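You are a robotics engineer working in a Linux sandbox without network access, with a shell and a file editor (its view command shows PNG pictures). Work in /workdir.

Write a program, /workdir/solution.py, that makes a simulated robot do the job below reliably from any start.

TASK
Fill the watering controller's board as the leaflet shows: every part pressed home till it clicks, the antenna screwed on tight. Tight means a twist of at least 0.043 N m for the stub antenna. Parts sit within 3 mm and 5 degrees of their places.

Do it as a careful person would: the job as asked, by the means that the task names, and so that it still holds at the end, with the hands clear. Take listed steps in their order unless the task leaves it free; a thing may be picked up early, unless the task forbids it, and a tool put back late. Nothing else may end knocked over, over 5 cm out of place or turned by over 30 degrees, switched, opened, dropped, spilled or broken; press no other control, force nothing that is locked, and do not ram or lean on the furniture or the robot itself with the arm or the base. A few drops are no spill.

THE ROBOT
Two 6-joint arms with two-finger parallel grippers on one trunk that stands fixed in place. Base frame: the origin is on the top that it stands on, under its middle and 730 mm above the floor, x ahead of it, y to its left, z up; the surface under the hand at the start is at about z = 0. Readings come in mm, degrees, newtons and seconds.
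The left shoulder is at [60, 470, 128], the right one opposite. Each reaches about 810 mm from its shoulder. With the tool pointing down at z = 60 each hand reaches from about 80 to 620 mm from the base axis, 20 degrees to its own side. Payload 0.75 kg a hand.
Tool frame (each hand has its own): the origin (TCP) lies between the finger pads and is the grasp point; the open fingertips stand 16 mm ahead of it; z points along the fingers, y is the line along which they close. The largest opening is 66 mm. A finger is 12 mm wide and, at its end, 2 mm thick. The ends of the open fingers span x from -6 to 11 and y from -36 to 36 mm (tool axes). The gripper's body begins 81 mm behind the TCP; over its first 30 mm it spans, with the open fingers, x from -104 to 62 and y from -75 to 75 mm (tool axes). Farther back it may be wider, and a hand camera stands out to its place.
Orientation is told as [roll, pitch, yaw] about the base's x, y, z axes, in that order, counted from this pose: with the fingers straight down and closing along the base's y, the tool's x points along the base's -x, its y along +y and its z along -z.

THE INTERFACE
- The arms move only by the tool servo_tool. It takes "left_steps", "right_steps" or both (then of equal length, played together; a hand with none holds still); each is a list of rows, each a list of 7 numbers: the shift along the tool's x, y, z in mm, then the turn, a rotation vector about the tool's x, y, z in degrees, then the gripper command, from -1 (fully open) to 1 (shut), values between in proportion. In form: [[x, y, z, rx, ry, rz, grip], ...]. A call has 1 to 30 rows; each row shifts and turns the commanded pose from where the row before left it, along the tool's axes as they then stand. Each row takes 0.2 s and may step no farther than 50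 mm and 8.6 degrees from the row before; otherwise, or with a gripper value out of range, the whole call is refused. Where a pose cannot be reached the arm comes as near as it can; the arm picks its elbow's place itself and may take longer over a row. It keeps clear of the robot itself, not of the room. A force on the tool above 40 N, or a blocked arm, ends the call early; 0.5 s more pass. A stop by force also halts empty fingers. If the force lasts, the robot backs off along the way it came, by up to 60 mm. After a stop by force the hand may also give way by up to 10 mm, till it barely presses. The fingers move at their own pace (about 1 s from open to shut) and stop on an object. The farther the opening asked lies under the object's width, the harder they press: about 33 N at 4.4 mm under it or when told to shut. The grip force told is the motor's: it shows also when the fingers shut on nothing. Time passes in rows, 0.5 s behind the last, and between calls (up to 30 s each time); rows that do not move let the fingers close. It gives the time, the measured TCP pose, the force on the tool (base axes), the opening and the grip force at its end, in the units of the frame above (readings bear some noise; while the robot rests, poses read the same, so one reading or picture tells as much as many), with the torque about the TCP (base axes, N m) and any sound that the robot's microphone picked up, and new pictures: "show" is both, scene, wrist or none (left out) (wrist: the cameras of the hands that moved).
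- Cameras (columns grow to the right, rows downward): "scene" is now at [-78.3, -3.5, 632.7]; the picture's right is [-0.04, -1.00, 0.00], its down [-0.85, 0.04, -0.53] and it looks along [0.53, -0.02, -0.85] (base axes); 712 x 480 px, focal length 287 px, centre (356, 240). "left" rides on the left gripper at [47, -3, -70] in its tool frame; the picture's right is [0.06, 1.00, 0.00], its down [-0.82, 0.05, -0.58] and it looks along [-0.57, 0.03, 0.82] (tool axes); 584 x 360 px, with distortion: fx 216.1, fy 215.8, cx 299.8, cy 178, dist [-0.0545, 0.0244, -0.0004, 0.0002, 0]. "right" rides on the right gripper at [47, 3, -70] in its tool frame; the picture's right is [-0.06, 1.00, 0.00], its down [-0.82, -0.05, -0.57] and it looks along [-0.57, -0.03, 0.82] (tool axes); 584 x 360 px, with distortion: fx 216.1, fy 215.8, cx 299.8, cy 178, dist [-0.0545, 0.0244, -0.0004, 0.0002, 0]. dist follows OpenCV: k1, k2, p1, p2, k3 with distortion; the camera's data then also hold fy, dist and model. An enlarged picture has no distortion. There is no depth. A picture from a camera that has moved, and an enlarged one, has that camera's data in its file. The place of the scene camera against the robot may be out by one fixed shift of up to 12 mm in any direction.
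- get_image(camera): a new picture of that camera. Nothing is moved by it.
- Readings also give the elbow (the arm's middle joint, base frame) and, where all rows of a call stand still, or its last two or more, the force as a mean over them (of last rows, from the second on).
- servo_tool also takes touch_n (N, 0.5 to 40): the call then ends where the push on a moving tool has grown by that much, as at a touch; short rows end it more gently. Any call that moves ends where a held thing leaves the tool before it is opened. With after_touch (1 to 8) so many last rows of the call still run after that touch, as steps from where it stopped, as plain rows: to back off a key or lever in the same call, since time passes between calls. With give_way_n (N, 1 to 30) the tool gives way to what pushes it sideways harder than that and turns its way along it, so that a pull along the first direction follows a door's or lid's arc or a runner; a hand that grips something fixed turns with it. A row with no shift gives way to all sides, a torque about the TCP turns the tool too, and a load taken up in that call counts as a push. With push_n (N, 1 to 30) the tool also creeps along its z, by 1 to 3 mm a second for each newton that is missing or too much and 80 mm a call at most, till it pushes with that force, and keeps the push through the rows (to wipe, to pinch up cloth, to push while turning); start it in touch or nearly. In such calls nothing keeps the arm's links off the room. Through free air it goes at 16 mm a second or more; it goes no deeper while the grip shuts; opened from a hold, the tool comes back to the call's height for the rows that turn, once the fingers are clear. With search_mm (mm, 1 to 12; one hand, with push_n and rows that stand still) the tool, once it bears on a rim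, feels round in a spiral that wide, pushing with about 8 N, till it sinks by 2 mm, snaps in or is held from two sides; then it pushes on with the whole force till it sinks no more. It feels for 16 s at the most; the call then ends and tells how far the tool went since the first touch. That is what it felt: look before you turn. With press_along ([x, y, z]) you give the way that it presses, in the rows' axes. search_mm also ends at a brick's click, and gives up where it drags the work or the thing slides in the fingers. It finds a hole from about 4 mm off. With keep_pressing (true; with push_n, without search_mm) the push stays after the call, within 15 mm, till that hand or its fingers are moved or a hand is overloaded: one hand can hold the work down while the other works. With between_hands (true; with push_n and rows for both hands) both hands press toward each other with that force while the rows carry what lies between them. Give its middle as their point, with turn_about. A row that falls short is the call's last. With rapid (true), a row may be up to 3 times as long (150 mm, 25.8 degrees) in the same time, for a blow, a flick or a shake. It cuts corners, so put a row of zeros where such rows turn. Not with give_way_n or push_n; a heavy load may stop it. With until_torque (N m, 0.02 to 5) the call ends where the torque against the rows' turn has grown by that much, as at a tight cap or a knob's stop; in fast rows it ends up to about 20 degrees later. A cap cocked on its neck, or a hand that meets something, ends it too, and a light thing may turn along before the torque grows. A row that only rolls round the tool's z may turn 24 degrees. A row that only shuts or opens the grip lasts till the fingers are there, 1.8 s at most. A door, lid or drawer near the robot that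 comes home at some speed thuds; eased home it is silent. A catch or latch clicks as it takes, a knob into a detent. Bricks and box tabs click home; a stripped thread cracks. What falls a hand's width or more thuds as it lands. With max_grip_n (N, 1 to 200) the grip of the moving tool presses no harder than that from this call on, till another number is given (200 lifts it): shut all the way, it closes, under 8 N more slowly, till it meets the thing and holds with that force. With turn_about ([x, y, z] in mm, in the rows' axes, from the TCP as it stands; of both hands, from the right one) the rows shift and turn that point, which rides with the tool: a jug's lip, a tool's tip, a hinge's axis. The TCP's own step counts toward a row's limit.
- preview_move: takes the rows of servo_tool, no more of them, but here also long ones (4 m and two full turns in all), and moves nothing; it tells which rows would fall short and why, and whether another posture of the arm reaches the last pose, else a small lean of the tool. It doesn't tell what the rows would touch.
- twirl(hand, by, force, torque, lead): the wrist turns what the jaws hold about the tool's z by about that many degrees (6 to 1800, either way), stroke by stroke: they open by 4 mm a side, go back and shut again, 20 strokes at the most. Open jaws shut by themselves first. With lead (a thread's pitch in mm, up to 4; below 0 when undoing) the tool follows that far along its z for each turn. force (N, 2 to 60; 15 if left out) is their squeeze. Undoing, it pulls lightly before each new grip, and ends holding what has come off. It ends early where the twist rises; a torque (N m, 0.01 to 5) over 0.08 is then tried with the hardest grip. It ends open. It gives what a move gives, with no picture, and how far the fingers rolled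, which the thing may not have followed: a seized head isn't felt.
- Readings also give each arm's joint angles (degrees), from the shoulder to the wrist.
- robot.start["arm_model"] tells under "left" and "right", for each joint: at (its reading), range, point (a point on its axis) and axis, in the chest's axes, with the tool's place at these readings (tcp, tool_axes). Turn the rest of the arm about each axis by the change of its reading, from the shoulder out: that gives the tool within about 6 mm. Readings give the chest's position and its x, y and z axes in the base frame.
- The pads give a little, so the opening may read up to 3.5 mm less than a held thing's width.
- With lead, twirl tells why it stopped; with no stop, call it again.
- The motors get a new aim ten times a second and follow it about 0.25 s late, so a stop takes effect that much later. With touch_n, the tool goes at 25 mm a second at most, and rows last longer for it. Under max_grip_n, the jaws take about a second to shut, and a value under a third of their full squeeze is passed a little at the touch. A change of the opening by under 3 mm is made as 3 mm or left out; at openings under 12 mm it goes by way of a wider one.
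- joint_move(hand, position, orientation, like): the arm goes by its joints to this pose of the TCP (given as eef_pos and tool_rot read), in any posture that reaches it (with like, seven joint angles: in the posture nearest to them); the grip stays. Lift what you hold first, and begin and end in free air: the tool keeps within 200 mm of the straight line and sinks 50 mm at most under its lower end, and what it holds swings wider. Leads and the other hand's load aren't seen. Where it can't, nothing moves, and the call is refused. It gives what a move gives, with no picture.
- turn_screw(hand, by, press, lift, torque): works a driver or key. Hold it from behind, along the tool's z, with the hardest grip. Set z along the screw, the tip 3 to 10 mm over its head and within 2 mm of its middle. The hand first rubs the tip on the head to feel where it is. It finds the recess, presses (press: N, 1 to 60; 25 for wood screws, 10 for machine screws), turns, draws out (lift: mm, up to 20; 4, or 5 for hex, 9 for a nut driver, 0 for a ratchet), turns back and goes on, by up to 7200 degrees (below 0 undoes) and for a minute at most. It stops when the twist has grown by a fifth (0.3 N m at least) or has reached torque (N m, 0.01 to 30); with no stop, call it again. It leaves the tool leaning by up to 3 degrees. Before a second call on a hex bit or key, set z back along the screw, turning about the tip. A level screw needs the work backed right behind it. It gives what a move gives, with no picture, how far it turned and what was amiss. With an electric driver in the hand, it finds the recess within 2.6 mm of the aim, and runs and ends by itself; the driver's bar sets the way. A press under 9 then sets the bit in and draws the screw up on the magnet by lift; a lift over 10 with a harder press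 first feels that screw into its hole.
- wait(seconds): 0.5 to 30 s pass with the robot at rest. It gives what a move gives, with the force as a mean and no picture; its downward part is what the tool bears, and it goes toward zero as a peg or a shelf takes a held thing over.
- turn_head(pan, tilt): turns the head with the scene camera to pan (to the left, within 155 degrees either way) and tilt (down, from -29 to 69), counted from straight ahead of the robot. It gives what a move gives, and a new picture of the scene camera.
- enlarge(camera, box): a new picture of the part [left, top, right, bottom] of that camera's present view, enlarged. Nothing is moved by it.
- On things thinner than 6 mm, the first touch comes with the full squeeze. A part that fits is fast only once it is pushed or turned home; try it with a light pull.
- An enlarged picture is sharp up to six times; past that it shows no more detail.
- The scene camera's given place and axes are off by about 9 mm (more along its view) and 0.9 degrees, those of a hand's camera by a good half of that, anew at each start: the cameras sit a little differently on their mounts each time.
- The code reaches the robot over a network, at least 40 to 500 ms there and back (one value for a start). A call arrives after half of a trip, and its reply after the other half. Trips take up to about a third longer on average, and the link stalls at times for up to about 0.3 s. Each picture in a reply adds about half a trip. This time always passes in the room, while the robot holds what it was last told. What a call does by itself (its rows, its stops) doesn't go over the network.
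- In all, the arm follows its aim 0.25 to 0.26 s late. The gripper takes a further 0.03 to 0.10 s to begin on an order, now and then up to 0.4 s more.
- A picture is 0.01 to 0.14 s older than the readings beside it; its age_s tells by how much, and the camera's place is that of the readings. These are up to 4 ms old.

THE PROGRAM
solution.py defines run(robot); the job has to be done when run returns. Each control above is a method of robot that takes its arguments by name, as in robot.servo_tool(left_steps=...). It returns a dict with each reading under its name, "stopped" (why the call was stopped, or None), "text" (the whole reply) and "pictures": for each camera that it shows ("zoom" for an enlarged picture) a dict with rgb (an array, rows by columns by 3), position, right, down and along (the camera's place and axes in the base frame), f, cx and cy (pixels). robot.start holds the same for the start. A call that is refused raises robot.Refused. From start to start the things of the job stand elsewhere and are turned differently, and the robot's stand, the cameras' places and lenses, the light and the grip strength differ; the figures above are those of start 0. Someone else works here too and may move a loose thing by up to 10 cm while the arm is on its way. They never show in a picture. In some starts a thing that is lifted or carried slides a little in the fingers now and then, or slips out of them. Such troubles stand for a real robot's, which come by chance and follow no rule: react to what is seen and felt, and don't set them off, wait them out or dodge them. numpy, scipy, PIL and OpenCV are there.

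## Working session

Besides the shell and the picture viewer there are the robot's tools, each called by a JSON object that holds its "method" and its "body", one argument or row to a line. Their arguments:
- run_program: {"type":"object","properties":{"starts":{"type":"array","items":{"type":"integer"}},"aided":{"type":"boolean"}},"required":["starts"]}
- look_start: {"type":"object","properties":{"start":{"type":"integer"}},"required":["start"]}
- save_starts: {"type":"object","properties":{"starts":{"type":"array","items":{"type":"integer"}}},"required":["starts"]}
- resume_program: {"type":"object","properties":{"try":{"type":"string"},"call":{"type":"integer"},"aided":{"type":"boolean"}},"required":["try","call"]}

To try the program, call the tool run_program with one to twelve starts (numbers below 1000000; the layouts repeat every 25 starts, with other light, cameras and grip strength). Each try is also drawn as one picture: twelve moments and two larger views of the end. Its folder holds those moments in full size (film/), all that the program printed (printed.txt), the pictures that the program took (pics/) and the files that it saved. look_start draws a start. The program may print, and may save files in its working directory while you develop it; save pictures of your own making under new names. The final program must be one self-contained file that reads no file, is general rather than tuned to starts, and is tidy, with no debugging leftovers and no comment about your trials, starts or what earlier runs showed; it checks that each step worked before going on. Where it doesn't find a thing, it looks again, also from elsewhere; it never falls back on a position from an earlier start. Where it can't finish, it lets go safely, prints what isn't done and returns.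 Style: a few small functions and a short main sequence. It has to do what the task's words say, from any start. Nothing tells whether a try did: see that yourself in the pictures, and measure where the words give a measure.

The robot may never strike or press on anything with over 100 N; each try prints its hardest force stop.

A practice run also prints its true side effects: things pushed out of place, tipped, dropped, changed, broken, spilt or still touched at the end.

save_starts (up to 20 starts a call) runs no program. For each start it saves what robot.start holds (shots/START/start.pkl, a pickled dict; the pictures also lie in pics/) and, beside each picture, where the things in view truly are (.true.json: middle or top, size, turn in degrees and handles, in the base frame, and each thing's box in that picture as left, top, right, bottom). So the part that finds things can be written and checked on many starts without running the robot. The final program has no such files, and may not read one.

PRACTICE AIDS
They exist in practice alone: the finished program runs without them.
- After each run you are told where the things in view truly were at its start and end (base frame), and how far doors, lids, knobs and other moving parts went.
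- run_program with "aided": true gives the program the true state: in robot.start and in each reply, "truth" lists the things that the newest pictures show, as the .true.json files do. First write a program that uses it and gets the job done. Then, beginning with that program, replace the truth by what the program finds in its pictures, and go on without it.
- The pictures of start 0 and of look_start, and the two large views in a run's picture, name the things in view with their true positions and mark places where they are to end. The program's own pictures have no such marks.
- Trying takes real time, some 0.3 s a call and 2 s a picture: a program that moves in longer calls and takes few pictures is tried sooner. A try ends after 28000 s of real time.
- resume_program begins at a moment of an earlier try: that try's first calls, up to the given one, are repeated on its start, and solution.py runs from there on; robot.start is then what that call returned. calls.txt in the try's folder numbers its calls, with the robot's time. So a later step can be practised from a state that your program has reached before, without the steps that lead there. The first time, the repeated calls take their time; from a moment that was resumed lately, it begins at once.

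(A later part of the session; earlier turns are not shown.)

```bash
cd /workdir; sed -n 151,500p truth_all.txt
```

```text
  valve relay          [393.0, 167.0, 23.0] [26.0, 46.0, 24.0] 104.0 0 [11.0, 35.0] 
  valve relay          [456.0, 200.0, 23.0] [26.0, 46.0, 24.0] 156.0 0 [11.0, 35.0] 
  wireless board       [301.0, -305.0, 20.0] [26.0, 48.0, 18.0] 117.0 0 [11.0, 29.0] 
--- 9
  alarm buzzer         [158.0, -291.0, 10.0] [32.0, 22.0, 20.0] -30.0 0 [0.0, 20.0] 
  carrier board        [328.0, -65.0, 26.0] [286.0, 200.0, 30.0] -90.0 0 [11.0, 41.0] 
  display module       [167.0, -51.0, 8.0] [46.0, 38.0, 17.0] -138.0 0 [0.0, 17.0] 
  main controller      [171.0, 39.0, 9.0] [34.0, 60.0, 18.0] -107.0 0 [0.0, 18.0] 
  power module         [491.0, -273.0, 23.0] [24.0, 42.0, 23.0] -172.0 0 [11.0, 34.0] 
  soil sensor board    [236.0, 190.0, 21.0] [22.0, 34.0, 19.0] -5.0 0 [11.0, 30.0] 
  terminal block       [369.0, -241.0, 17.0] [20.0, 12.0, 21.0] 15.0 90 [11.0, 23.0] 
  terminal block       [463.0, -17.0, 17.0] [20.0, 12.0, 21.0] 126.0 90 [11.0, 23.0] 
  terminal block       [503.0, -11.0, 17.0] [20.0, 12.0, 21.0] -151.0 90 [11.0, 23.0] 
  terminal block       [510.0, -66.0, 17.0] [20.0, 12.0, 21.0] 146.0 90 [11.0, 23.0] 
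  timer board          [196.0, 338.0, 10.0] [26.0, 38.0, 18.0] -28.0 41 [-6.0, 27.0] 
  valve relay          [291.0, 163.0, 23.0] [26.0, 46.0, 24.0] -96.0 0 [11.0, 35.0] 
  valve relay          [335.0, 379.0, 12.0] [26.0, 46.0, 24.0] 67.0 180 [0.0, 24.0] 
  valve relay          [354.0, 127.0, 23.0] [26.0, 46.0, 24.0] -95.0 0 [11.0, 35.0] 
  valve relay          [446.0, 150.0, 23.0] [26.0, 46.0, 24.0] 103.0 0 [11.0, 35.0] 
  wireless board       [316.0, -332.0, 20.0] [26.0, 48.0, 18.0] -93.0 0 [11.0, 29.0] 
--- 10
  alarm buzzer         [375.0, -195.0, 21.0] [32.0, 22.0, 20.0] 69.0 0 [11.0, 31.0] 
  carrier board        [328.0, 35.0, 26.0] [286.0, 200.0, 30.0] -90.0 0 [11.0, 41.0] 
  display module       [169.0, -25.0, 8.0] [46.0, 38.0, 17.0] 4.0 0 [0.0, 17.0] 
  main controller      [195.0, 187.0, 10.0] [34.0, 60.0, 18.0] 0.0 5 [0.0, 21.0] 
  power module         [484.0, -182.0, 23.0] [24.0, 42.0, 23.0] -103.0 0 [11.0, 34.0] 
  soil sensor board    [178.0, 335.0, 10.0] [22.0, 34.0, 19.0] -103.0 61 [-4.0, 24.0] 
  terminal block       [453.0, -119.0, 17.0] [20.0, 12.0, 21.0] 82.0 90 [11.0, 23.0] 
  terminal block       [454.0, 183.0, 17.0] [20.0, 12.0, 21.0] -140.0 90 [11.0, 23.0] 
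  terminal block       [465.0, 61.0, 17.0] [20.0, 12.0, 21.0] 35.0 90 [11.0, 23.0] 
  terminal block       [490.0, -109.0, 17.0] [20.0, 12.0, 21.0] -130.0 90 [11.0, 23.0] 
  timer board          [356.0, 431.0, 15.0] [26.0, 38.0, 18.0] 165.0 24 [-2.0, 31.0] 
  valve relay          [181.0, 386.0, 12.0] [26.0, 46.0, 24.0] 140.0 0 [0.0, 24.0] 
  valve relay          [268.0, 375.0, 23.0] [26.0, 46.0, 24.0] 3.0 0 [11.0, 35.0] 
  valve relay          [343.0, 223.0, 23.0] [26.0, 46.0, 24.0] -36.0 0 [11.0, 35.0] 
  valve relay          [473.0, 251.0, 23.0] [26.0, 46.0, 24.0] 22.0 0 [11.0, 35.0] 
  wireless board       [192.0, -111.0, 9.0] [26.0, 48.0, 18.0] -3.0 0 [0.0, 18.0] 
--- 11
  alarm buzzer         [280.0, -315.0, 21.0] [32.0, 22.0, 20.0] -112.0 0 [11.0, 31.0] 
  carrier board        [279.0, -15.0, 26.0] [286.0, 200.0, 30.0] -90.0 0 [11.0, 41.0] 
  display module       [119.0, -137.0, 8.0] [46.0, 38.0, 17.0] 50.0 0 [0.0, 17.0] 
  main controller      [122.0, 151.0, 9.0] [34.0, 60.0, 18.0] -129.0 0 [0.0, 18.0] 
  power module         [284.0, -210.0, 23.0] [24.0, 42.0, 23.0] -88.0 0 [11.0, 34.0] 
  soil sensor board    [152.0, 355.0, 15.0] [22.0, 34.0, 19.0] -38.0 29 [-2.0, 31.0] 
  terminal block       [337.0, -197.0, 17.0] [20.0, 12.0, 21.0] -135.0 90 [11.0, 23.0] 
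  terminal block       [420.0, -113.0, 17.0] [20.0, 12.0, 21.0] 29.0 90 [11.0, 23.0] 
  terminal block       [464.0, -73.0, 17.0] [20.0, 12.0, 21.0] -36.0 90 [11.0, 23.0] 
  terminal block       [465.0, 129.0, 17.0] [20.0, 12.0, 21.0] 16.0 90 [11.0, 23.0] 
  timer board          [227.0, 187.0, 20.0] [26.0, 38.0, 18.0] -85.0 0 [11.0, 29.0] 
  valve relay          [212.0, 322.0, 23.0] [26.0, 46.0, 24.0] -173.0 0 [11.0, 35.0] 
  valve relay          [302.0, 348.0, 23.0] [26.0, 46.0, 24.0] 113.0 0 [11.0, 35.0] 
  valve relay          [303.0, 177.0, 23.0] [26.0, 46.0, 24.0] -95.0 0 [11.0, 35.0] 
  valve relay          [381.0, 177.0, 23.0] [26.0, 46.0, 24.0] -87.0 0 [11.0, 35.0] 
  wireless board       [119.0, 4.0, 9.0] [26.0, 48.0, 18.0] 68.0 0 [0.0, 18.0] 
--- 12
  alarm buzzer         [212.0, -348.0, 21.0] [32.0, 22.0, 20.0] 108.0 0 [11.0, 31.0] 
  carrier board        [318.0, -16.0, 26.0] [286.0, 200.0, 30.0] -91.0 0 [11.0, 41.0] 
  display module       [240.0, -265.0, 19.0] [46.0, 38.0, 17.0] -99.0 0 [11.0, 28.0] 
  main controller      [261.0, 179.0, 20.0] [34.0, 60.0, 18.0] -90.0 0 [11.0, 29.0] 
  power module         [489.0, -162.0, 23.0] [24.0, 42.0, 23.0] -172.0 0 [11.0, 34.0] 
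  soil sensor board    [241.0, 355.0, 21.0] [22.0, 34.0, 19.0] -114.0 0 [11.0, 30.0] 
  terminal block       [395.0, -209.0, 17.0] [20.0, 12.0, 21.0] 119.0 90 [11.0, 23.0] 
  terminal block       [476.0, -226.0, 17.0] [20.0, 12.0, 21.0] -159.0 90 [11.0, 23.0] 
  terminal block       [477.0, 195.0, 17.0] [20.0, 12.0, 21.0] -122.0 90 [11.0, 23.0] 
  terminal block       [510.0, -97.0, 17.0] [20.0, 12.0, 21.0] 77.0 90 [11.0, 23.0] 
  timer board          [186.0, 274.0, 10.0] [26.0, 38.0, 18.0] -2.0 41 [-6.0, 27.0] 
  valve relay          [306.0, 330.0, 23.0] [26.0, 46.0, 24.0] 14.0 0 [11.0, 35.0] 
  valve relay          [321.0, 264.0, 23.0] [26.0, 46.0, 24.0] 178.0 0 [11.0, 35.0] 
  valve relay          [346.0, 175.0, 23.0] [26.0, 46.0, 24.0] -96.0 0 [11.0, 35.0] 
  valve relay          [420.0, 206.0, 23.0] [26.0, 46.0, 24.0] -165.0 0 [11.0, 35.0] 
  wireless board       [155.0, -178.0, 9.0] [26.0, 48.0, 18.0] -64.0 180 [0.0, 18.0] 
--- 13
  alarm buzzer         [291.0, -340.0, 21.0] [32.0, 22.0, 20.0] 128.0 0 [11.0, 31.0] 
  carrier board        [329.0, -65.0, 26.0] [286.0, 200.0, 30.0] -90.0 0 [11.0, 41.0] 
  display module       [176.0, -268.0, 8.0] [46.0, 38.0, 17.0] -109.0 0 [0.0, 17.0] 
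  main controller      [159.0, 64.0, 9.0] [34.0, 60.0, 18.0] -179.0 0 [0.0, 18.0] 
  power module         [508.0, -254.0, 23.0] [24.0, 42.0, 23.0] 21.0 0 [11.0, 34.0] 
  soil sensor board    [304.0, 310.0, 21.0] [22.0, 34.0, 19.0] 134.0 0 [11.0, 30.0] 
  terminal block       [391.0, -239.0, 17.0] [20.0, 12.0, 21.0] 107.0 90 [11.0, 23.0] 
  terminal block       [430.0, -256.0, 17.0] [20.0, 12.0, 21.0] 11.0 90 [11.0, 23.0] 
  terminal block       [451.0, -199.0, 17.0] [20.0, 12.0, 21.0] 84.0 90 [11.0, 23.0] 
  terminal block       [453.0, -46.0, 17.0] [20.0, 12.0, 21.0] 175.0 90 [11.0, 23.0] 
  timer board          [301.0, 241.0, 20.0] [26.0, 38.0, 18.0] -58.0 0 [11.0, 29.0] 
  valve relay          [169.0, 156.0, 12.0] [26.0, 46.0, 24.0] 35.0 111 [-5.0, 28.0] 
  valve relay          [175.0, 300.0, 12.0] [26.0, 46.0, 24.0] -36.0 0 [0.0, 24.0] 
  valve relay          [490.0, 128.0, 23.0] [26.0, 46.0, 24.0] -51.0 0 [11.0, 35.0] 
  valve relay          [495.0, -144.0, 23.0] [26.0, 46.0, 24.0] 58.0 0 [11.0, 35.0] 
  wireless board       [169.0, -134.0, 9.0] [26.0, 48.0, 18.0] -32.0 0 [0.0, 18.0] 
--- 14
  alarm buzzer         [168.0, -146.0, 10.0] [32.0, 22.0, 20.0] -99.0 0 [0.0, 20.0] 
  carrier board        [329.0, -65.0, 26.0] [286.0, 200.0, 30.0] -90.0 0 [11.0, 41.0] 
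  display module       [168.0, -279.0, 8.0] [46.0, 38.0, 17.0] -147.0 0 [0.0, 17.0] 
  main controller      [164.0, 112.0, 9.0] [34.0, 60.0, 18.0] -20.0 0 [0.0, 18.0] 
  power module         [313.0, -269.0, 23.0] [24.0, 42.0, 23.0] -63.0 0 [11.0, 34.0] 
  soil sensor board    [186.0, 329.0, 10.0] [22.0, 34.0, 19.0] -99.0 0 [0.0, 19.0] 
  terminal block       [378.0, -255.0, 17.0] [20.0, 12.0, 21.0] 178.0 90 [11.0, 23.0] 
  terminal block       [424.0, 117.0, 17.0] [20.0, 12.0, 21.0] 38.0 90 [11.0, 23.0] 
  terminal block       [451.0, -9.0, 17.0] [20.0, 12.0, 21.0] 1.0 90 [11.0, 23.0] 
  terminal block       [509.0, -16.0, 17.0] [20.0, 12.0, 21.0] 55.0 90 [11.0, 23.0] 
  timer board          [159.0, 248.0, 9.0] [26.0, 38.0, 18.0] -180.0 0 [0.0, 18.0] 
  valve relay          [301.0, 249.0, 23.0] [26.0, 46.0, 24.0] -73.0 0 [11.0, 35.0] 
  valve relay          [329.0, 331.0, 18.0] [26.0, 46.0, 24.0] 162.0 18 [-1.0, 36.0] 
  valve relay          [468.0, 64.0, 23.0] [26.0, 46.0, 24.0] -127.0 0 [11.0, 35.0] 
  valve relay          [497.0, 121.0, 23.0] [26.0, 46.0, 24.0] -87.0 0 [11.0, 35.0] 
  wireless board       [312.0, -368.0, 20.0] [26.0, 48.0, 18.0] -177.0 0 [11.0, 29.0] 
--- 15
  alarm buzzer         [184.0, -179.0, 10.0] [32.0, 22.0, 20.0] -169.0 0 [0.0, 20.0] 
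  carrier board        [328.0, 35.0, 26.0] [286.0, 200.0, 30.0] -90.0 0 [11.0, 41.0] 
  display module       [259.0, -170.0, 19.0] [46.0, 38.0, 17.0] -85.0 0 [11.0, 28.0] 
  main controller      [177.0, 136.0, 10.0] [34.0, 60.0, 18.0] 130.0 2 [0.0, 21.0] 
  power module         [334.0, -160.0, 23.0] [24.0, 42.0, 23.0] -88.0 0 [11.0, 34.0] 
  soil sensor board    [354.0, 287.0, 21.0] [22.0, 34.0, 19.0] -88.0 0 [11.0, 30.0] 
  terminal block       [371.0, 231.0, 17.0] [20.0, 12.0, 21.0] 61.0 90 [11.0, 23.0] 
  terminal block       [393.0, -178.0, 17.0] [20.0, 12.0, 21.0] -174.0 90 [11.0, 23.0] 
  terminal block       [454.0, -96.0, 17.0] [20.0, 12.0, 21.0] 35.0 90 [11.0, 23.0] 
  terminal block       [475.0, 100.0, 17.0] [20.0, 12.0, 21.0] 94.0 90 [11.0, 23.0] 
  timer board          [269.0, 256.0, 20.0] [26.0, 38.0, 18.0] 68.0 0 [11.0, 29.0] 
  valve relay          [215.0, 426.0, 18.0] [26.0, 46.0, 24.0] 0.0 18 [-1.0, 36.0] 
  valve relay          [333.0, 337.0, 23.0] [26.0, 46.0, 24.0] 62.0 0 [11.0, 35.0] 
  valve relay          [495.0, 253.0, 23.0] [26.0, 46.0, 24.0] 51.0 0 [11.0, 35.0] 
  valve relay          [513.0, 114.0, 23.0] [26.0, 46.0, 24.0] -8.0 0 [11.0, 35.0] 
  wireless board       [299.0, -266.0, 20.0] [26.0, 48.0, 18.0] -121.0 0 [11.0, 29.0] 
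--- 16
  alarm buzzer         [137.0, -286.0, 10.0] [32.0, 22.0, 20.0] 41.0 0 [0.0, 20.0] 
  carrier board        [278.0, -15.0, 26.0] [286.0, 200.0, 30.0] -90.0 0 [11.0, 41.0] 
  display module       [123.0, -119.0, 8.0] [46.0, 38.0, 17.0] 37.0 0 [0.0, 17.0] 
  main controller      [219.0, 180.0, 20.0] [34.0, 60.0, 18.0] -89.0 0 [11.0, 29.0] 
  power module         [443.0, -144.0, 23.0] [24.0, 42.0, 23.0] 166.0 0 [11.0, 34.0] 
  soil sensor board    [210.0, 354.0, 21.0] [22.0, 34.0, 19.0] 0.0 0 [11.0, 30.0] 
  terminal block       [300.0, -194.0, 17.0] [20.0, 12.0, 21.0] -141.0 90 [11.0, 23.0] 
  terminal block       [459.0, 183.0, 17.0] [20.0, 12.0, 21.0] -16.0 90 [11.0, 23.0] 
  terminal block       [463.0, -7.0, 17.0] [20.0, 12.0, 21.0] 103.0 90 [11.0, 23.0] 
  terminal block       [467.0, -84.0, 17.0] [20.0, 12.0, 21.0] -166.0 90 [11.0, 23.0] 
  timer board          [248.0, 250.0, 20.0] [26.0, 38.0, 18.0] 95.0 0 [11.0, 29.0] 
  valve relay          [137.0, 324.0, 13.0] [26.0, 46.0, 24.0] 141.0 5 [-1.0, 27.0] 
  valve relay          [272.0, 351.0, 23.0] [26.0, 46.0, 24.0] 100.0 0 [11.0, 35.0] 
  valve relay          [386.0, 197.0, 23.0] [26.0, 46.0, 24.0] -164.0 0 [11.0, 35.0] 
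  valve relay          [422.0, 123.0, 23.0] [26.0, 46.0, 24.0] 67.0 0 [11.0, 35.0] 
  wireless board       [132.0, -190.0, 9.0] [26.0, 48.0, 18.0] 156.0 0 [0.0, 18.0] 
--- 17
  alarm buzzer         [194.0, -112.0, 15.0] [32.0, 22.0, 20.0] -176.0 27 [-2.0, 31.0] 
  carrier board        [329.0, -65.0, 26.0] [286.0, 200.0, 30.0] -90.0 0 [11.0, 41.0] 
  display module       [259.0, -270.0, 19.0] [46.0, 38.0, 17.0] -85.0 0 [11.0, 28.0] 
  main controller      [166.0, 45.0, 9.0] [34.0, 60.0, 18.0] 77.0 0 [0.0, 18.0] 
  power module         [330.0, -240.0, 23.0] [24.0, 42.0, 23.0] -89.0 0 [11.0, 34.0] 
  soil sensor board    [173.0, 306.0, 10.0] [22.0, 34.0, 19.0] -60.0 0 [0.0, 19.0] 
  terminal block       [476.0, -58.0, 17.0] [20.0, 12.0, 21.0] -120.0 90 [11.0, 23.0] 
  terminal block       [488.0, -179.0, 17.0] [20.0, 12.0, 21.0] 51.0 90 [11.0, 23.0] 
  terminal block       [517.0, -280.0, 17.0] [20.0, 12.0, 21.0] -27.0 90 [11.0, 23.0] 
  terminal block       [522.0, -217.0, 17.0] [20.0, 12.0, 21.0] -22.0 90 [11.0, 23.0] 
  timer board          [180.0, 170.0, 9.0] [26.0, 38.0, 18.0] 37.0 0 [0.0, 18.0] 
  valve relay          [232.0, 346.0, 18.0] [26.0, 46.0, 24.0] 37.0 18 [-1.0, 36.0] 
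  valve relay          [322.0, 292.0, 23.0] [26.0, 46.0, 24.0] 32.0 0 [11.0, 35.0] 
  valve relay          [332.0, 118.0, 23.0] [26.0, 46.0, 24.0] 163.0 0 [11.0, 35.0] 
  valve relay          [414.0, 133.0, 23.0] [26.0, 46.0, 24.0] -177.0 0 [11.0, 35.0] 
  wireless board       [181.0, -200.0, 10.0] [26.0, 48.0, 18.0] 115.0 38 [-7.0, 26.0] 
--- 18
  alarm buzzer         [131.0, -24.0, 10.0] [32.0, 22.0, 20.0] -80.0 0 [0.0, 20.0] 
  carrier board        [278.0, -15.0, 26.0] [286.0, 200.0, 30.0] -90.0 0 [11.0, 41.0] 
  display module       [135.0, -97.0, 9.0] [46.0, 38.0, 17.0] 38.0 8 [-2.0, 20.0] 
  main controller      [110.0, 153.0, 9.0] [34.0, 60.0, 18.0] -41.0 0 [0.0, 18.0] 
  power module         [284.0, -210.0, 23.0] [24.0, 42.0, 23.0] -88.0 0 [11.0, 34.0] 
  soil sensor board    [139.0, 259.0, 10.0] [22.0, 34.0, 19.0] -95.0 61 [-4.0, 24.0] 
  terminal block       [350.0, -233.0, 17.0] [20.0, 12.0, 21.0] -158.0 90 [11.0, 23.0] 
  terminal block       [442.0, -222.0, 17.0] [20.0, 12.0, 21.0] 39.0 90 [11.0, 23.0] 
  terminal block       [443.0, 133.0, 17.0] [20.0, 12.0, 21.0] -174.0 90 [11.0, 23.0] 
  terminal block       [462.0, 4.0, 17.0] [20.0, 12.0, 21.0] -71.0 90 [11.0, 23.0] 
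  timer board          [237.0, 270.0, 20.0] [26.0, 38.0, 18.0] -4.0 0 [11.0, 29.0] 
  valve relay          [214.0, 351.0, 23.0] [26.0, 46.0, 24.0] 124.0 0 [11.0, 35.0] 
  valve relay          [304.0, 177.0, 23.0] [26.0, 46.0, 24.0] -95.0 0 [11.0, 35.0] 
  valve relay          [304.0, 382.0, 19.0] [26.0, 46.0, 24.0] 157.0 30 [-5.0, 42.0] 
  valve relay          [412.0, 208.0, 23.0] [26.0, 46.0, 24.0] 40.0 0 [11.0, 35.0] 
  wireless board       [131.0, -268.0, 10.0] [26.0, 48.0, 18.0] 153.0 38 [-7.0, 26.0] 
--- 19
  alarm buzzer         [127.0, -38.0, 10.0] [32.0, 22.0, 20.0] -66.0 0 [0.0, 20.0] 
  carrier board        [279.0, -15.0, 26.0] [286.0, 200.0, 30.0] -90.0 0 [11.0, 41.0] 
  display module       [122.0, -163.0, 8.0] [46.0, 38.0, 17.0] -31.0 0 [0.0, 17.0] 
  main controller      [137.0, 76.0, 10.0] [34.0, 60.0, 18.0] 13.0 5 [0.0, 21.0] 
  power module         [289.0, -194.0, 23.0] [24.0, 42.0, 23.0] -8.0 0 [11.0, 34.0] 
  soil sensor board    [234.0, 331.0, 21.0] [22.0, 34.0, 19.0] 116.0 0 [11.0, 30.0] 
  terminal block       [313.0, 183.0, 17.0] [20.0, 12.0, 21.0] -82.0 90 [11.0, 23.0] 
  terminal block       [362.0, -207.0, 17.0] [20.0, 12.0, 21.0] -143.0 90 [11.0, 23.0] 
  terminal block       [403.0, 121.0, 17.0] [20.0, 12.0, 21.0] 129.0 90 [11.0, 23.0] 
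  terminal block       [413.0, -171.0, 17.0] [20.0, 12.0, 21.0] 102.0 90 [11.0, 23.0] 
  timer board          [231.0, 260.0, 20.0] [26.0, 38.0, 18.0] -38.0 0 [11.0, 29.0] 
  valve relay          [112.0, 260.0, 12.0] [26.0, 46.0, 24.0] 155.0 111 [-5.0, 28.0] 
  valve relay          [263.0, 173.0, 23.0] [26.0, 46.0, 24.0] 28.0 0 [11.0, 35.0] 
  valve relay          [303.0, 235.0, 23.0] [26.0, 46.0, 24.0] -85.0 0 [11.0, 35.0] 
  valve relay          [379.0, 204.0, 23.0] [26.0, 46.0, 24.0] 102.0 0 [11.0, 35.0] 
  wireless board       [174.0, -229.0, 20.0] [26.0, 48.0, 18.0] -63.0 0 [11.0, 29.0] 
--- 20
  alarm buzzer         [191.0, -303.0, 10.0] [32.0, 22.0, 20.0] 74.0 0 [0.0, 20.0] 
  carrier board        [325.0, -61.0, 26.0] [286.0, 200.0, 30.0] -90.0 0 [11.0, 41.0] 
  display module       [178.0, -375.0, 8.0] [46.0, 38.0, 17.0] -69.0 0 [0.0, 17.0] 
  main controller      [264.0, 133.0, 20.0] [34.0, 60.0, 18.0] -89.0 0 [11.0, 29.0] 
  power module         [313.0, -253.0, 23.0] [24.0, 42.0, 23.0] -102.0 0 [11.0, 34.0] 
  soil sensor board    [331.0, 334.0, 21.0] [22.0, 34.0, 19.0] -115.0 0 [11.0, 30.0] 
  terminal block       [383.0, 117.0, 17.0] [20.0, 12.0, 21.0] -167.0 90 [11.0, 23.0] 
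  terminal block       [438.0, 117.0, 17.0] [20.0, 12.0, 21.0] -34.0 90 [11.0, 23.0] 
  terminal block       [485.0, 156.0, 17.0] [20.0, 12.0, 21.0] 38.0 90 [11.0, 23.0] 
  terminal block       [503.0, -245.0, 17.0] [20.0, 12.0, 21.0] 27.0 90 [11.0, 23.0] 
  timer board          [268.0, 250.0, 20.0] [26.0, 38.0, 18.0] -58.0 0 [11.0, 29.0] 
  valve relay          [181.0, 186.0, 13.0] [26.0, 46.0, 24.0] -86.0 3 [0.0, 27.0] 
  valve relay          [220.0, 324.0, 23.0] [26.0, 46.0, 24.0] 21.0 0 [11.0, 35.0] 
  valve relay          [474.0, -27.0, 23.0] [26.0, 46.0, 24.0] -135.0 0 [11.0, 35.0] 
  valve relay          [501.0, 79.0, 23.0] [26.0, 46.0, 24.0] -51.0 0 [11.0, 35.0] 
  wireless board       [189.0, -233.0, 10.0] [26.0, 48.0, 18.0] 3.0 38 [-7.0, 26.0] 
--- 21
  alarm buzzer         [180.0, -124.0, 10.0] [32.0, 22.0, 20.0] 62.0 0 [0.0, 20.0] 
  carrier board        [329.0, -65.0, 26.0] [286.0, 200.0, 30.0] -90.0 0 [11.0, 41.0] 
  display module       [194.0, -355.0, 10.0] [46.0, 38.0, 17.0] -103.0 5 [-1.0, 20.0] 
  main controller      [232.0, 120.0, 20.0] [34.0, 60.0, 18.0] 76.0 0 [11.0, 29.0] 
  power module         [334.0, -260.0, 23.0] [24.0, 42.0, 23.0] -88.0 0 [11.0, 34.0] 
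  soil sensor board    [228.0, 211.0, 21.0] [22.0, 34.0, 19.0] 17.0 0 [11.0, 30.0] 
  terminal block       [403.0, 107.0, 17.0] [20.0, 12.0, 21.0] 166.0 90 [11.0, 23.0] 
  terminal block       [470.0, -265.0, 17.0] [20.0, 12.0, 21.0] 150.0 90 [11.0, 23.0] 
  terminal block       [516.0, -24.0, 17.0] [20.0, 12.0, 21.0] -26.0 90 [11.0, 23.0] 
  terminal block       [522.0, -278.0, 17.0] [20.0, 12.0, 21.0] -155.0 90 [11.0, 23.0] 
  timer board          [284.0, 208.0, 20.0] [26.0, 38.0, 18.0] -171.0 0 [11.0, 29.0] 
  valve relay          [176.0, 273.0, 12.0] [26.0, 46.0, 24.0] 163.0 111 [-5.0, 28.0] 
  valve relay          [345.0, 119.0, 23.0] [26.0, 46.0, 24.0] 0.0 0 [11.0, 35.0] 
  valve relay          [349.0, 287.0, 23.0] [26.0, 46.0, 24.0] 7.0 0 [11.0, 35.0] 
  valve relay          [483.0, 104.0, 23.0] [26.0, 46.0, 24.0] 121.0 0 [11.0, 35.0] 
  wireless board       [249.0, -255.0, 20.0] [26.0, 48.0, 18.0] 64.0 0 [11.0, 29.0] 
--- 22
  alarm buzzer         [255.0, -303.0, 21.0] [32.0, 22.0, 20.0] 14.0 0 [11.0, 31.0] 
  carrier board        [328.0, 35.0, 26.0] [286.0, 200.0, 30.0] -90.0 0 [11.0, 41.0] 
  display module       [166.0, -152.0, 8.0] [46.0, 38.0, 17.0] 146.0 0 [0.0, 17.0] 
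  main controller      [227.0, 227.0, 20.0] [34.0, 60.0, 18.0] -5.0 0 [11.0, 29.0] 
  power module         [495.0, -182.0, 23.0] [24.0, 42.0, 23.0] 114.0 0 [11.0, 34.0] 
  soil sensor board    [186.0, 398.0, 10.0] [22.0, 34.0, 19.0] -28.0 0 [0.0, 19.0] 
  terminal block       [436.0, 249.0, 17.0] [20.0, 12.0, 21.0] 137.0 90 [11.0, 23.0] 
  terminal block       [454.0, 163.0, 17.0] [20.0, 12.0, 21.0] 33.0 90 [11.0, 23.0] 
  terminal block       [490.0, -134.0, 17.0] [20.0, 12.0, 21.0] -46.0 90 [11.0, 23.0] 
  terminal block       [506.0, -95.0, 17.0] [20.0, 12.0, 21.0] 64.0 90 [11.0, 23.0] 
  timer board          [312.0, 448.0, 16.0] [26.0, 38.0, 18.0] -167.0 47 [-6.0, 37.0] 
  valve relay          [254.0, 323.0, 23.0] [26.0, 46.0, 24.0] -143.0 0 [11.0, 35.0] 
  valve relay          [331.0, 361.0, 23.0] [26.0, 46.0, 24.0] 16.0 0 [11.0, 35.0] 
  valve relay          [388.0, 221.0, 23.0] [26.0, 46.0, 24.0] 176.0 0 [11.0, 35.0] 
  valve relay          [495.0, 225.0, 23.0] [26.0, 46.0, 24.0] 75.0 0 [11.0, 35.0] 
  wireless board       [330.0, -234.0, 20.0] [26.0, 48.0, 18.0] 71.0 0 [11.0, 29.0] 
--- 23
  alarm buzzer         [225.0, -373.0, 21.0] [32.0, 22.0, 20.0] -88.0 0 [11.0, 31.0] 
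  carrier board        [329.0, -65.0, 26.0] [286.0, 200.0, 30.0] -90.0 0 [11.0, 41.0] 
  display module       [159.0, -84.0, 8.0] [46.0, 38.0, 17.0] -120.0 0 [0.0, 17.0] 
  main controller      [191.0, 70.0, 9.0] [34.0, 60.0, 18.0] -179.0 0 [0.0, 18.0] 
  power module         [405.0, -267.0, 23.0] [24.0, 42.0, 23.0] -89.0 0 [11.0, 34.0] 
  soil sensor board    [204.0, 352.0, 10.0] [22.0, 34.0, 19.0] 114.0 124 [-5.0, 24.0] 
  terminal block       [457.0, -285.0, 17.0] [20.0, 12.0, 21.0] -138.0 90 [11.0, 23.0] 
  terminal block       [461.0, -110.0, 17.0] [20.0, 12.0, 21.0] 40.0 90 [11.0, 23.0] 
  terminal block       [495.0, 12.0, 17.0] [20.0, 12.0, 21.0] -122.0 90 [11.0, 23.0] 
  terminal block       [509.0, -21.0, 17.0] [20.0, 12.0, 21.0] 32.0 90 [11.0, 23.0] 
  timer board          [315.0, 236.0, 20.0] [26.0, 38.0, 18.0] -62.0 0 [11.0, 29.0] 
  valve relay          [179.0, 203.0, 12.0] [26.0, 46.0, 24.0] -145.0 0 [0.0, 24.0] 
  valve relay          [317.0, 339.0, 18.0] [26.0, 46.0, 24.0] -131.0 18 [-1.0, 36.0] 
  valve relay          [345.0, 128.0, 23.0] [26.0, 46.0, 24.0] 136.0 0 [11.0, 35.0] 
  valve relay          [492.0, 88.0, 23.0] [26.0, 46.0, 24.0] -148.0 0 [11.0, 35.0] 
  wireless board       [360.0, -312.0, 20.0] [26.0, 48.0, 18.0] 77.0 0 [11.0, 29.0] 
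--- 24
  alarm buzzer         [272.0, -314.0, 21.0] [32.0, 22.0, 20.0] -68.0 0 [11.0, 31.0] 
  carrier board        [329.0, -65.0, 26.0] [286.0, 200.0, 30.0] -90.0 0 [11.0, 41.0] 
  display module       [195.0, -356.0, 9.0] [46.0, 38.0, 17.0] -97.0 6 [-1.0, 20.0] 
  main controller      [169.0, 104.0, 9.0] [34.0, 60.0, 18.0] -45.0 0 [0.0, 18.0] 
  power module         [482.0, -234.0, 23.0] [24.0, 42.0, 23.0] 17.0 0 [11.0, 34.0] 
  soil sensor board    [347.0, 307.0, 21.0] [22.0, 34.0, 19.0] 162.0 0 [11.0, 30.0] 
  terminal block       [373.0, -289.0, 17.0] [20.0, 12.0, 21.0] -1.0 90 [11.0, 23.0] 
  terminal block       [474.0, 2.0, 17.0] [20.0, 12.0, 21.0] 137.0 90 [11.0, 23.0] 
  terminal block       [492.0, -86.0, 17.0] [20.0, 12.0, 21.0] -128.0 90 [11.0, 23.0] 
  terminal block       [515.0, 59.0, 17.0] [20.0, 12.0, 21.0] 148.0 90 [11.0, 23.0] 
  timer board          [300.0, 190.0, 20.0] [26.0, 38.0, 18.0] -54.0 0 [11.0, 29.0] 
  valve relay          [172.0, 249.0, 12.0] [26.0, 46.0, 24.0] 140.0 0 [0.0, 24.0] 
  valve relay          [229.0, 327.0, 18.0] [26.0, 46.0, 24.0] -11.0 18 [-1.0, 37.0] 
  valve relay          [361.0, 149.0, 23.0] [26.0, 46.0, 24.0] -69.0 0 [11.0, 35.0] 
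  valve relay          [474.0, 87.0, 23.0] [26.0, 46.0, 24.0] 179.0 0 [11.0, 35.0] 
  wireless board       [270.0, -406.0, 20.0] [26.0, 48.0, 18.0] 25.0 0 [11.0, 29.0] 
```

```bash
cd /workdir; cat > solution.py <<'EOF'
import numpy as np
from PIL import Image
def run(robot):
    print(robot.start['text'])
    print([m for m in dir(robot) if not m.startswith('__')])
    r = robot.joint_move(hand='left', position=[250,420,300], orientation=[0,0,0])
    print(r['text'])
    r = robot.joint_move(hand='right', position=[250,-420,300], orientation=[0,0,0])
    print(r['text'])
    r = robot.turn_head(pan=0, tilt=50)
    print(r['text'])
    print(r.get('truth'))
    r = robot.enlarge(camera='scene', box=[150,60,390,220])
    print(r['text'], {k:(v if k!='rgb' else v.shape) for k,v in r['pictures']['zoom'].items()})
    for y in range(60,220,80):
        for x in range(160,400,120):
            r = robot.enlarge(camera='scene', box=[x,y,x+120,y+80])
    r = robot.enlarge(camera='scene', box=[300,220,460,330])
    r = robot.enlarge(camera='scene', box=[180,200,340,350])
    r = robot.enlarge(camera='scene', box=[400,200,560,350])
EOF
```

```text
(no output)
```

{"method": "run_program", "body": {
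  "starts": [0],
  "aided": true
}}

```text
start 0: the program ran to its end; ended at 8 s after 11 calls; force stops 0; side effects: none; picture: runs/004_start0/film.png
truly, at the start (base frame, mm): carrier board middle [329.0, -65.0, 26.0], turned -90.0 degrees; valve relay middle [353.0, 127.0, 23.0], turned -95.0 degrees; terminal block middle [470.0, 158.0, 17.0], turned 10.0 degrees; valve relay middle [162.0, 316.0, 12.0], turned 6.0 degrees; terminal block middle [458.0, -22.0, 17.0], turned -71.0 degrees; valve relay middle [353.0, 274.0, 23.0], turned -70.0 degrees; terminal block middle [465.0, -76.0, 17.0], turned 29.0 degrees; valve relay middle [509.0, -161.0, 23.0], turned -171.0 degrees; terminal block middle [500.0, -86.0, 17.0], turned 178.0 degrees; power module middle [334.0, -260.0, 23.0], turned -88.0 degrees; wireless board middle [199.0, -341.0, 15.0], turned 49.0 degrees; main controller middle [268.0, 130.0, 20.0], turned -89.0 degrees; timer board middle [188.0, 161.0, 10.0], turned -158.0 degrees; soil sensor board middle [316.0, 196.0, 21.0], turned 29.0 degrees; display module middle [184.0, -115.0, 9.0], turned 28.0 degrees; alarm buzzer middle [280.0, -312.0, 21.0], turned 159.0 degrees
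truly, at the end (base frame, mm): carrier board middle [329.0, -65.0, 26.0], turned -90.0 degrees; valve relay middle [353.0, 127.0, 23.0], turned -95.0 degrees; terminal block middle [470.0, 158.0, 17.0], turned 10.0 degrees; valve relay middle [162.0, 316.0, 12.0], turned 6.0 degrees; terminal block middle [458.0, -22.0, 17.0], turned -71.0 degrees; valve relay middle [353.0, 274.0, 23.0], turned -70.0 degrees; terminal block middle [465.0, -76.0, 17.0], turned 29.0 degrees; valve relay middle [509.0, -161.0, 23.0], turned -171.0 degrees; terminal block middle [500.0, -86.0, 17.0], turned 178.0 degrees; power module middle [334.0, -260.0, 23.0], turned -88.0 degrees; wireless board middle [199.0, -341.0, 15.0], turned 49.0 degrees; main controller middle [268.0, 130.0, 20.0], turned -89.0 degrees; timer board middle [188.0, 161.0, 10.0], turned -158.0 degrees; soil sensor board middle [316.0, 196.0, 21.0], turned 29.0 degrees; display module middle [184.0, -115.0, 9.0], turned 28.0 degrees; alarm buzzer middle [280.0, -312.0, 21.0], turned 159.0 degrees
e': [286.0, 200.0, 30.0], 'yaw': -90.0, 'tilt': 0, 'foot_top_z': [11.0, 41.0]}, {'name': 'valve relay', 'centre': [353.0, 127.0, 23.0], 'size': [26.0, 46.0, 24.0], 'yaw': -95.0, 'tilt': 0, 'foot_top_z': [11.0, 35.0]}, {'name': 'terminal block', 'centre': [470.0, 158.0, 17.0], 'size': [20.0, 12.0, 21.0], 'yaw': 10.0, 'tilt': 90, 'foot_top_z': [11.0, 23.0]}, {'name': 'valve relay', 'centre': [162.0, 316.0, 12.0], 'size': [26.0, 46.0, 24.0], 'yaw': 6.0, 'tilt': 180, 'foot_top_z': [0.0, 24.0]}, {'name': 'terminal block', 'centre': [458.0, -22.0, 17.0], 'size': [20.0, 12.0, 21.0], 'yaw': -71.0, 'tilt': 90, 'foot_top_z': [11.0, 23.0]}, {'name': 'valve relay', 'centre': [353.0, 274.0, 23.0], 'size': [26.0, 46.0, 24.0], 'yaw':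 -70.0, 'tilt': 0, 'foot_top_z': [11.0, 35.0]}, {'name': 'terminal block', 'centre': [465.0, -76.0, 17.0], 'size': [20.0, 12.0, 21.0], 'yaw': 29.0, 'tilt': 90, 'foot_top_z': [11.0, 23.0]}, {'name': 'valve relay', 'centre': [509.0, -161.0, 23.0], 'size': [26.0, 46.0, 24.0], 'yaw': -171.0, 'tilt': 0, 'foot_top_z': [11.0, 35.0]}, {'name': 'terminal block', 'centre': [500.0, -86.0, 17.0], 'size': [20.0, 12.0, 21.0], 'yaw': 178.0, 'tilt': 90, 'foot_top_z': [11.0, 23.0]}, {'name': 'power module', 'centre': [334.0, -260.0, 23.0], 'size': [24.0, 42.0, 23.0], 'yaw': -88.0, 'tilt': 0, 'foot_top_z': [11.0, 34.0]}, {'name': 'wireless board', 'centre': [199.0, -341.0, 15.0], 'size': [26.0, 48.0, 18.0], 'yaw': 49.0, 'tilt': 17, 'foot_top_z': [-1.0, 31.0]}, {'name': 'main controller', 'centre': [268.0, 130.0, 20.0], 'size': [34.0, 60.0, 18.0], 'yaw': -89.0, 'tilt': 0, 'foot_top_z': [11.0, 29.0]}, {'name': 'timer board', 'centre': [188.0, 161.0, 10.0], 'size': [26.0, 38.0, 18.0], 'yaw': -158.0, 'tilt': 41, 'foot_top_z': [-6.0, 27.0]}, {'name': 'soil sensor board', 'centre': [316.0, 196.0, 21.0], 'size': [22.0, 34.0, 19.0], 'yaw': 29.0, 'tilt': 0, 'foot_top_z': [11.0, 30.0]}, {'name': 'display module', 'centre': [184.0, -115.0, 9.0], 'size': [46.0, 38.0, 17.0], 'yaw': 28.0, 'tilt': 7, 'foot_top_z': [-2.0, 20.0]}, {'name': 'alarm buzzer', 'centre': [280.0, -312.0, 21.0], 'size': [32.0, 22.0, 20.0], 'yaw': 159.0, 'tilt': 0, 'foot_top_z': [11.0, 31.0]}]
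2.97 times; it has an f, cx and cy of its own {'position': array([-6.710e+01, -1.000e-01,  6.452e+02]), 'right': array([-0.0014, -1.    ,  0.    ]), 'down': array([-0.7659,  0.0011, -0.643 ]), 'along': array([ 0.643 , -0.0009, -0.7659]), 'f': 852.7, 'cx': 611.1, 'cy': 536.7, 'age_s': 0.025, 'rgb': (480, 712, 3)}
```

```bash
cd /workdir; ls -R runs/004_start0; cut -c1-600 runs/004_start0/printed.txt; cat runs/004_start0/calls.txt
```

```text
runs/004_start0:
calls.txt
film
film.png
pics
printed.txt
solution.py

runs/004_start0/film:
00_0s.png
01_0s.png
02_0s.png
03_5s.png
04_5s.png
05_5s.png
06_5s.png
07_5s.png
08_5s.png
09_8s.png
10_8s.png
11_8s.png

runs/004_start0/pics:
000_left.json
000_left.png
000_right.json
000_right.png
000_scene.json
000_scene.png
003_scene.json
003_scene.png
004_zoom.json
004_zoom.png
005_zoom.json
005_zoom.png
006_zoom.json
006_zoom.png
007_zoom.json
007_zoom.png
008_zoom.json
008_zoom.png
009_zoom.json
009_zoom.png
010_zoom.json
010_zoom.png
011_zoom.json
011_zoom.png
time: 0.0
left_eef_pos: [347.4, 56.8, 221.4]
left_tool_rot: [0.9, 0.6, -0.3]
left_force: [1.0, 0.1, -0.2]
left_ft_torque: [0.04, 0.02, 0.0]
left_finger_gap: 66.0
left_finger_force: 0.0
left_joint angles: [55.2, 34.1, 0.0, 40.8, 0.0, 106.2, 54.8]
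left_elbow: [184.0, 292.0, 343.2]
right_eef_pos: [300.8, -184.1, 261.3]
right_tool_rot: [-0.5, 0.5, 0.3]
right_force: [0.0, 0.9, 0.7]
right_ft_torque: [-0.06, 0.01, -0.03]
right_finger_gap: 66.0
right_finger_force: 0.0
right_joint angles: [49.8, 3.7, 0.0, 79.1, 0.1, 97.9, 49.5]
right_elbow: [111.0, -409.9, 424.1]
chest position: [0.0, 0.2, 127.9]
chest axes: [[1.0, 0.0004, 0.0], [-0.0004, 1.0, 0.0], [0.0, 0.0, 1.0]]
head pan, tilt: [-2.4, 58.1]
['Refused', '_answer', '_n', 'start']
time: 2.1
left_eef_pos: [251.7, 419.3, 298.2]
left_tool_rot: [0.4, 0.7, 0.0]
left_force: [6.7, -2.7, 7.1]
left_ft_torque: [0.18, 0.2, 0.06]
left_finger_gap: 66.0
left_finger_force: 0.0
left_joint angles: [15.1, -28.1, 0.0, 103.2, -0.2, 105.7, 14.9]
left_elbow: [-25.9, 493.0, 420.9]
right_eef_pos: [300.3, -183.9, 261.3]
right_tool_rot: [-0.4, 0.6, 0.3]
right_force: [0.6, 1.1, 1.6]
right_ft_torque: [-0.17, 0.02, -0.02]
right_finger_gap: 66.0
right_finger_force: 0.0
right_joint angles: [49.8, 3.7, 0.0, 79.1, 0.3, 97.9, 49.5]
right_elbow: [111.0, -409.9, 424.1]
chest position: [0.0, 0.2, 127.9]
chest axes: [[1.0, 0.0001, 0.0], [-0.0001, 1.0, 0.0], [0.0, 0.0, 1.0]]
head pan, tilt: [-2.4, 58.1]
time: 3.7
left_eef_pos: [251.5, 419.2, 297.7]
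left_tool_rot: [0.4, 0.8, -0.1]
left_force: [6.6, -2.3, 7.3]
left_ft_torque: [0.16, 0.16, 0.04]
left_finger_gap: 66.0
left_finger_force: 0.1
left_joint angles: [15.1, -28.2, 0.0, 103.3, -0.2, 105.7, 14.9]
left_elbow: [-25.9, 493.0, 420.9]
right_eef_pos: [252.1, -418.9, 298.0]
right_tool_rot: [0.0, 0.4, 0.0]
right_force: [6.8, 2.4, 4.1]
right_ft_torque: [0.08, -0.26, -0.02]
right_finger_gap: 66.0
right_finger_force: 0.1
right_joint angles: [14.8, -28.3, 0.0, 103.4, 0.1, 105.3, 14.9]
right_elbow: [-27.0, -492.9, 420.0]
chest position: [0.0, 0.2, 127.9]
chest axes: [[1.0, -0.0001, 0.0], [0.0001, 1.0, 0.0], [0.0, 0.0, 1.0]]
head pan, tilt: [-2.4, 58.1]
time: 5.0
left_eef_pos: [251.0, 419.3, 297.6]
left_tool_rot: [0.4, 0.8, -0.1]
left_force: [6.3, -2.6, 5.7]
left_ft_torque: [0.15, 0.18, 0.05]
left_finger_gap: 66.0
left_finger_force: 0.1
left_joint angles: [15.1, -28.2, 0.0, 103.4, -0.2, 105.7, 14.9]
left_elbow: [-25.9, 493.0, 420.9]
right_eef_pos: [251.8, -419.0, 297.6]
right_tool_rot: [0.0, 0.5, 0.0]
right_force: [6.4, 2.6, 5.8]
right_ft_torque: [0.05, -0.26, -0.03]
right_finger_gap: 66.0
right_finger_force: 0.0
right_joint angles: [14.8, -28.3, 0.0, 103.5, 0.1, 105.3, 14.8]
right_elbow: [-27.0, -492.9, 420.0]
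chest position: [0.0, 0.2, 127.9]
chest axes: [[1.0, 0.0, 0.0], [0.0, 1.0, 0.0], [0.0, 0.0, 1.0]]
head pan, tilt: [-0.1, 50.0]
[{'name': 'carrier board', 'centre': [329.0, -65.0, 26.0], 'size': [286.0, 200.0, 30.0], 'yaw': -90.0, 'tilt': 0, 'foot_top_z': [11.0, 41.0]}, {'name': 'valve relay', 'centre': [353.0, 127.0, 23.0], 'size': [26.0, 46.0, 24.0], 'yaw': -95.0, 'tilt': 0, 'foot_top_z': [11.0, 35.0]}, {'name': 'terminal block', 'centre': [470.0, 158.0, 17.0], 'size': [20.0, 12.0, 21.0], 'yaw': 10.0, 'tilt': 90, 'foot_top_z': [11.0, 23.0]}, {'name': 'valve relay', 'centre': [162.0, 316.0, 12.0], 'size': [26.0, 46.0, 24.0], 'yaw': 6.0, 'tilt': 180, 'foot_top_z': [0.0, 24.0]}, {'name': 'terminal block', 'centre': [458
2.97 times; it has an f, cx and cy of its own {'position': array([-6.710e+01, -1.000e-01,  6.452e+02]), 'right': array([-0.0014, -1.    ,  0.    ]), 'down': array([-0.7659,  0.0011, -0.643 ]), 'along': array([ 0.643 , -0.0009, -0.7659]), 'f': 852.7, 'cx': 611.1, 'cy': 536.7, 'age_s': 0.025, 'rgb': (480, 712, 3)}
1 2.1 s joint_move
2 3.7 s joint_move
3 5.0 s turn_head
4 5.3 s enlarge
5 5.6 s enlarge
6 5.9 s enlarge
7 6.2 s enlarge
8 6.5 s enlarge
9 6.9 s enlarge
10 7.2 s enlarge
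11 7.5 s enlarge
```

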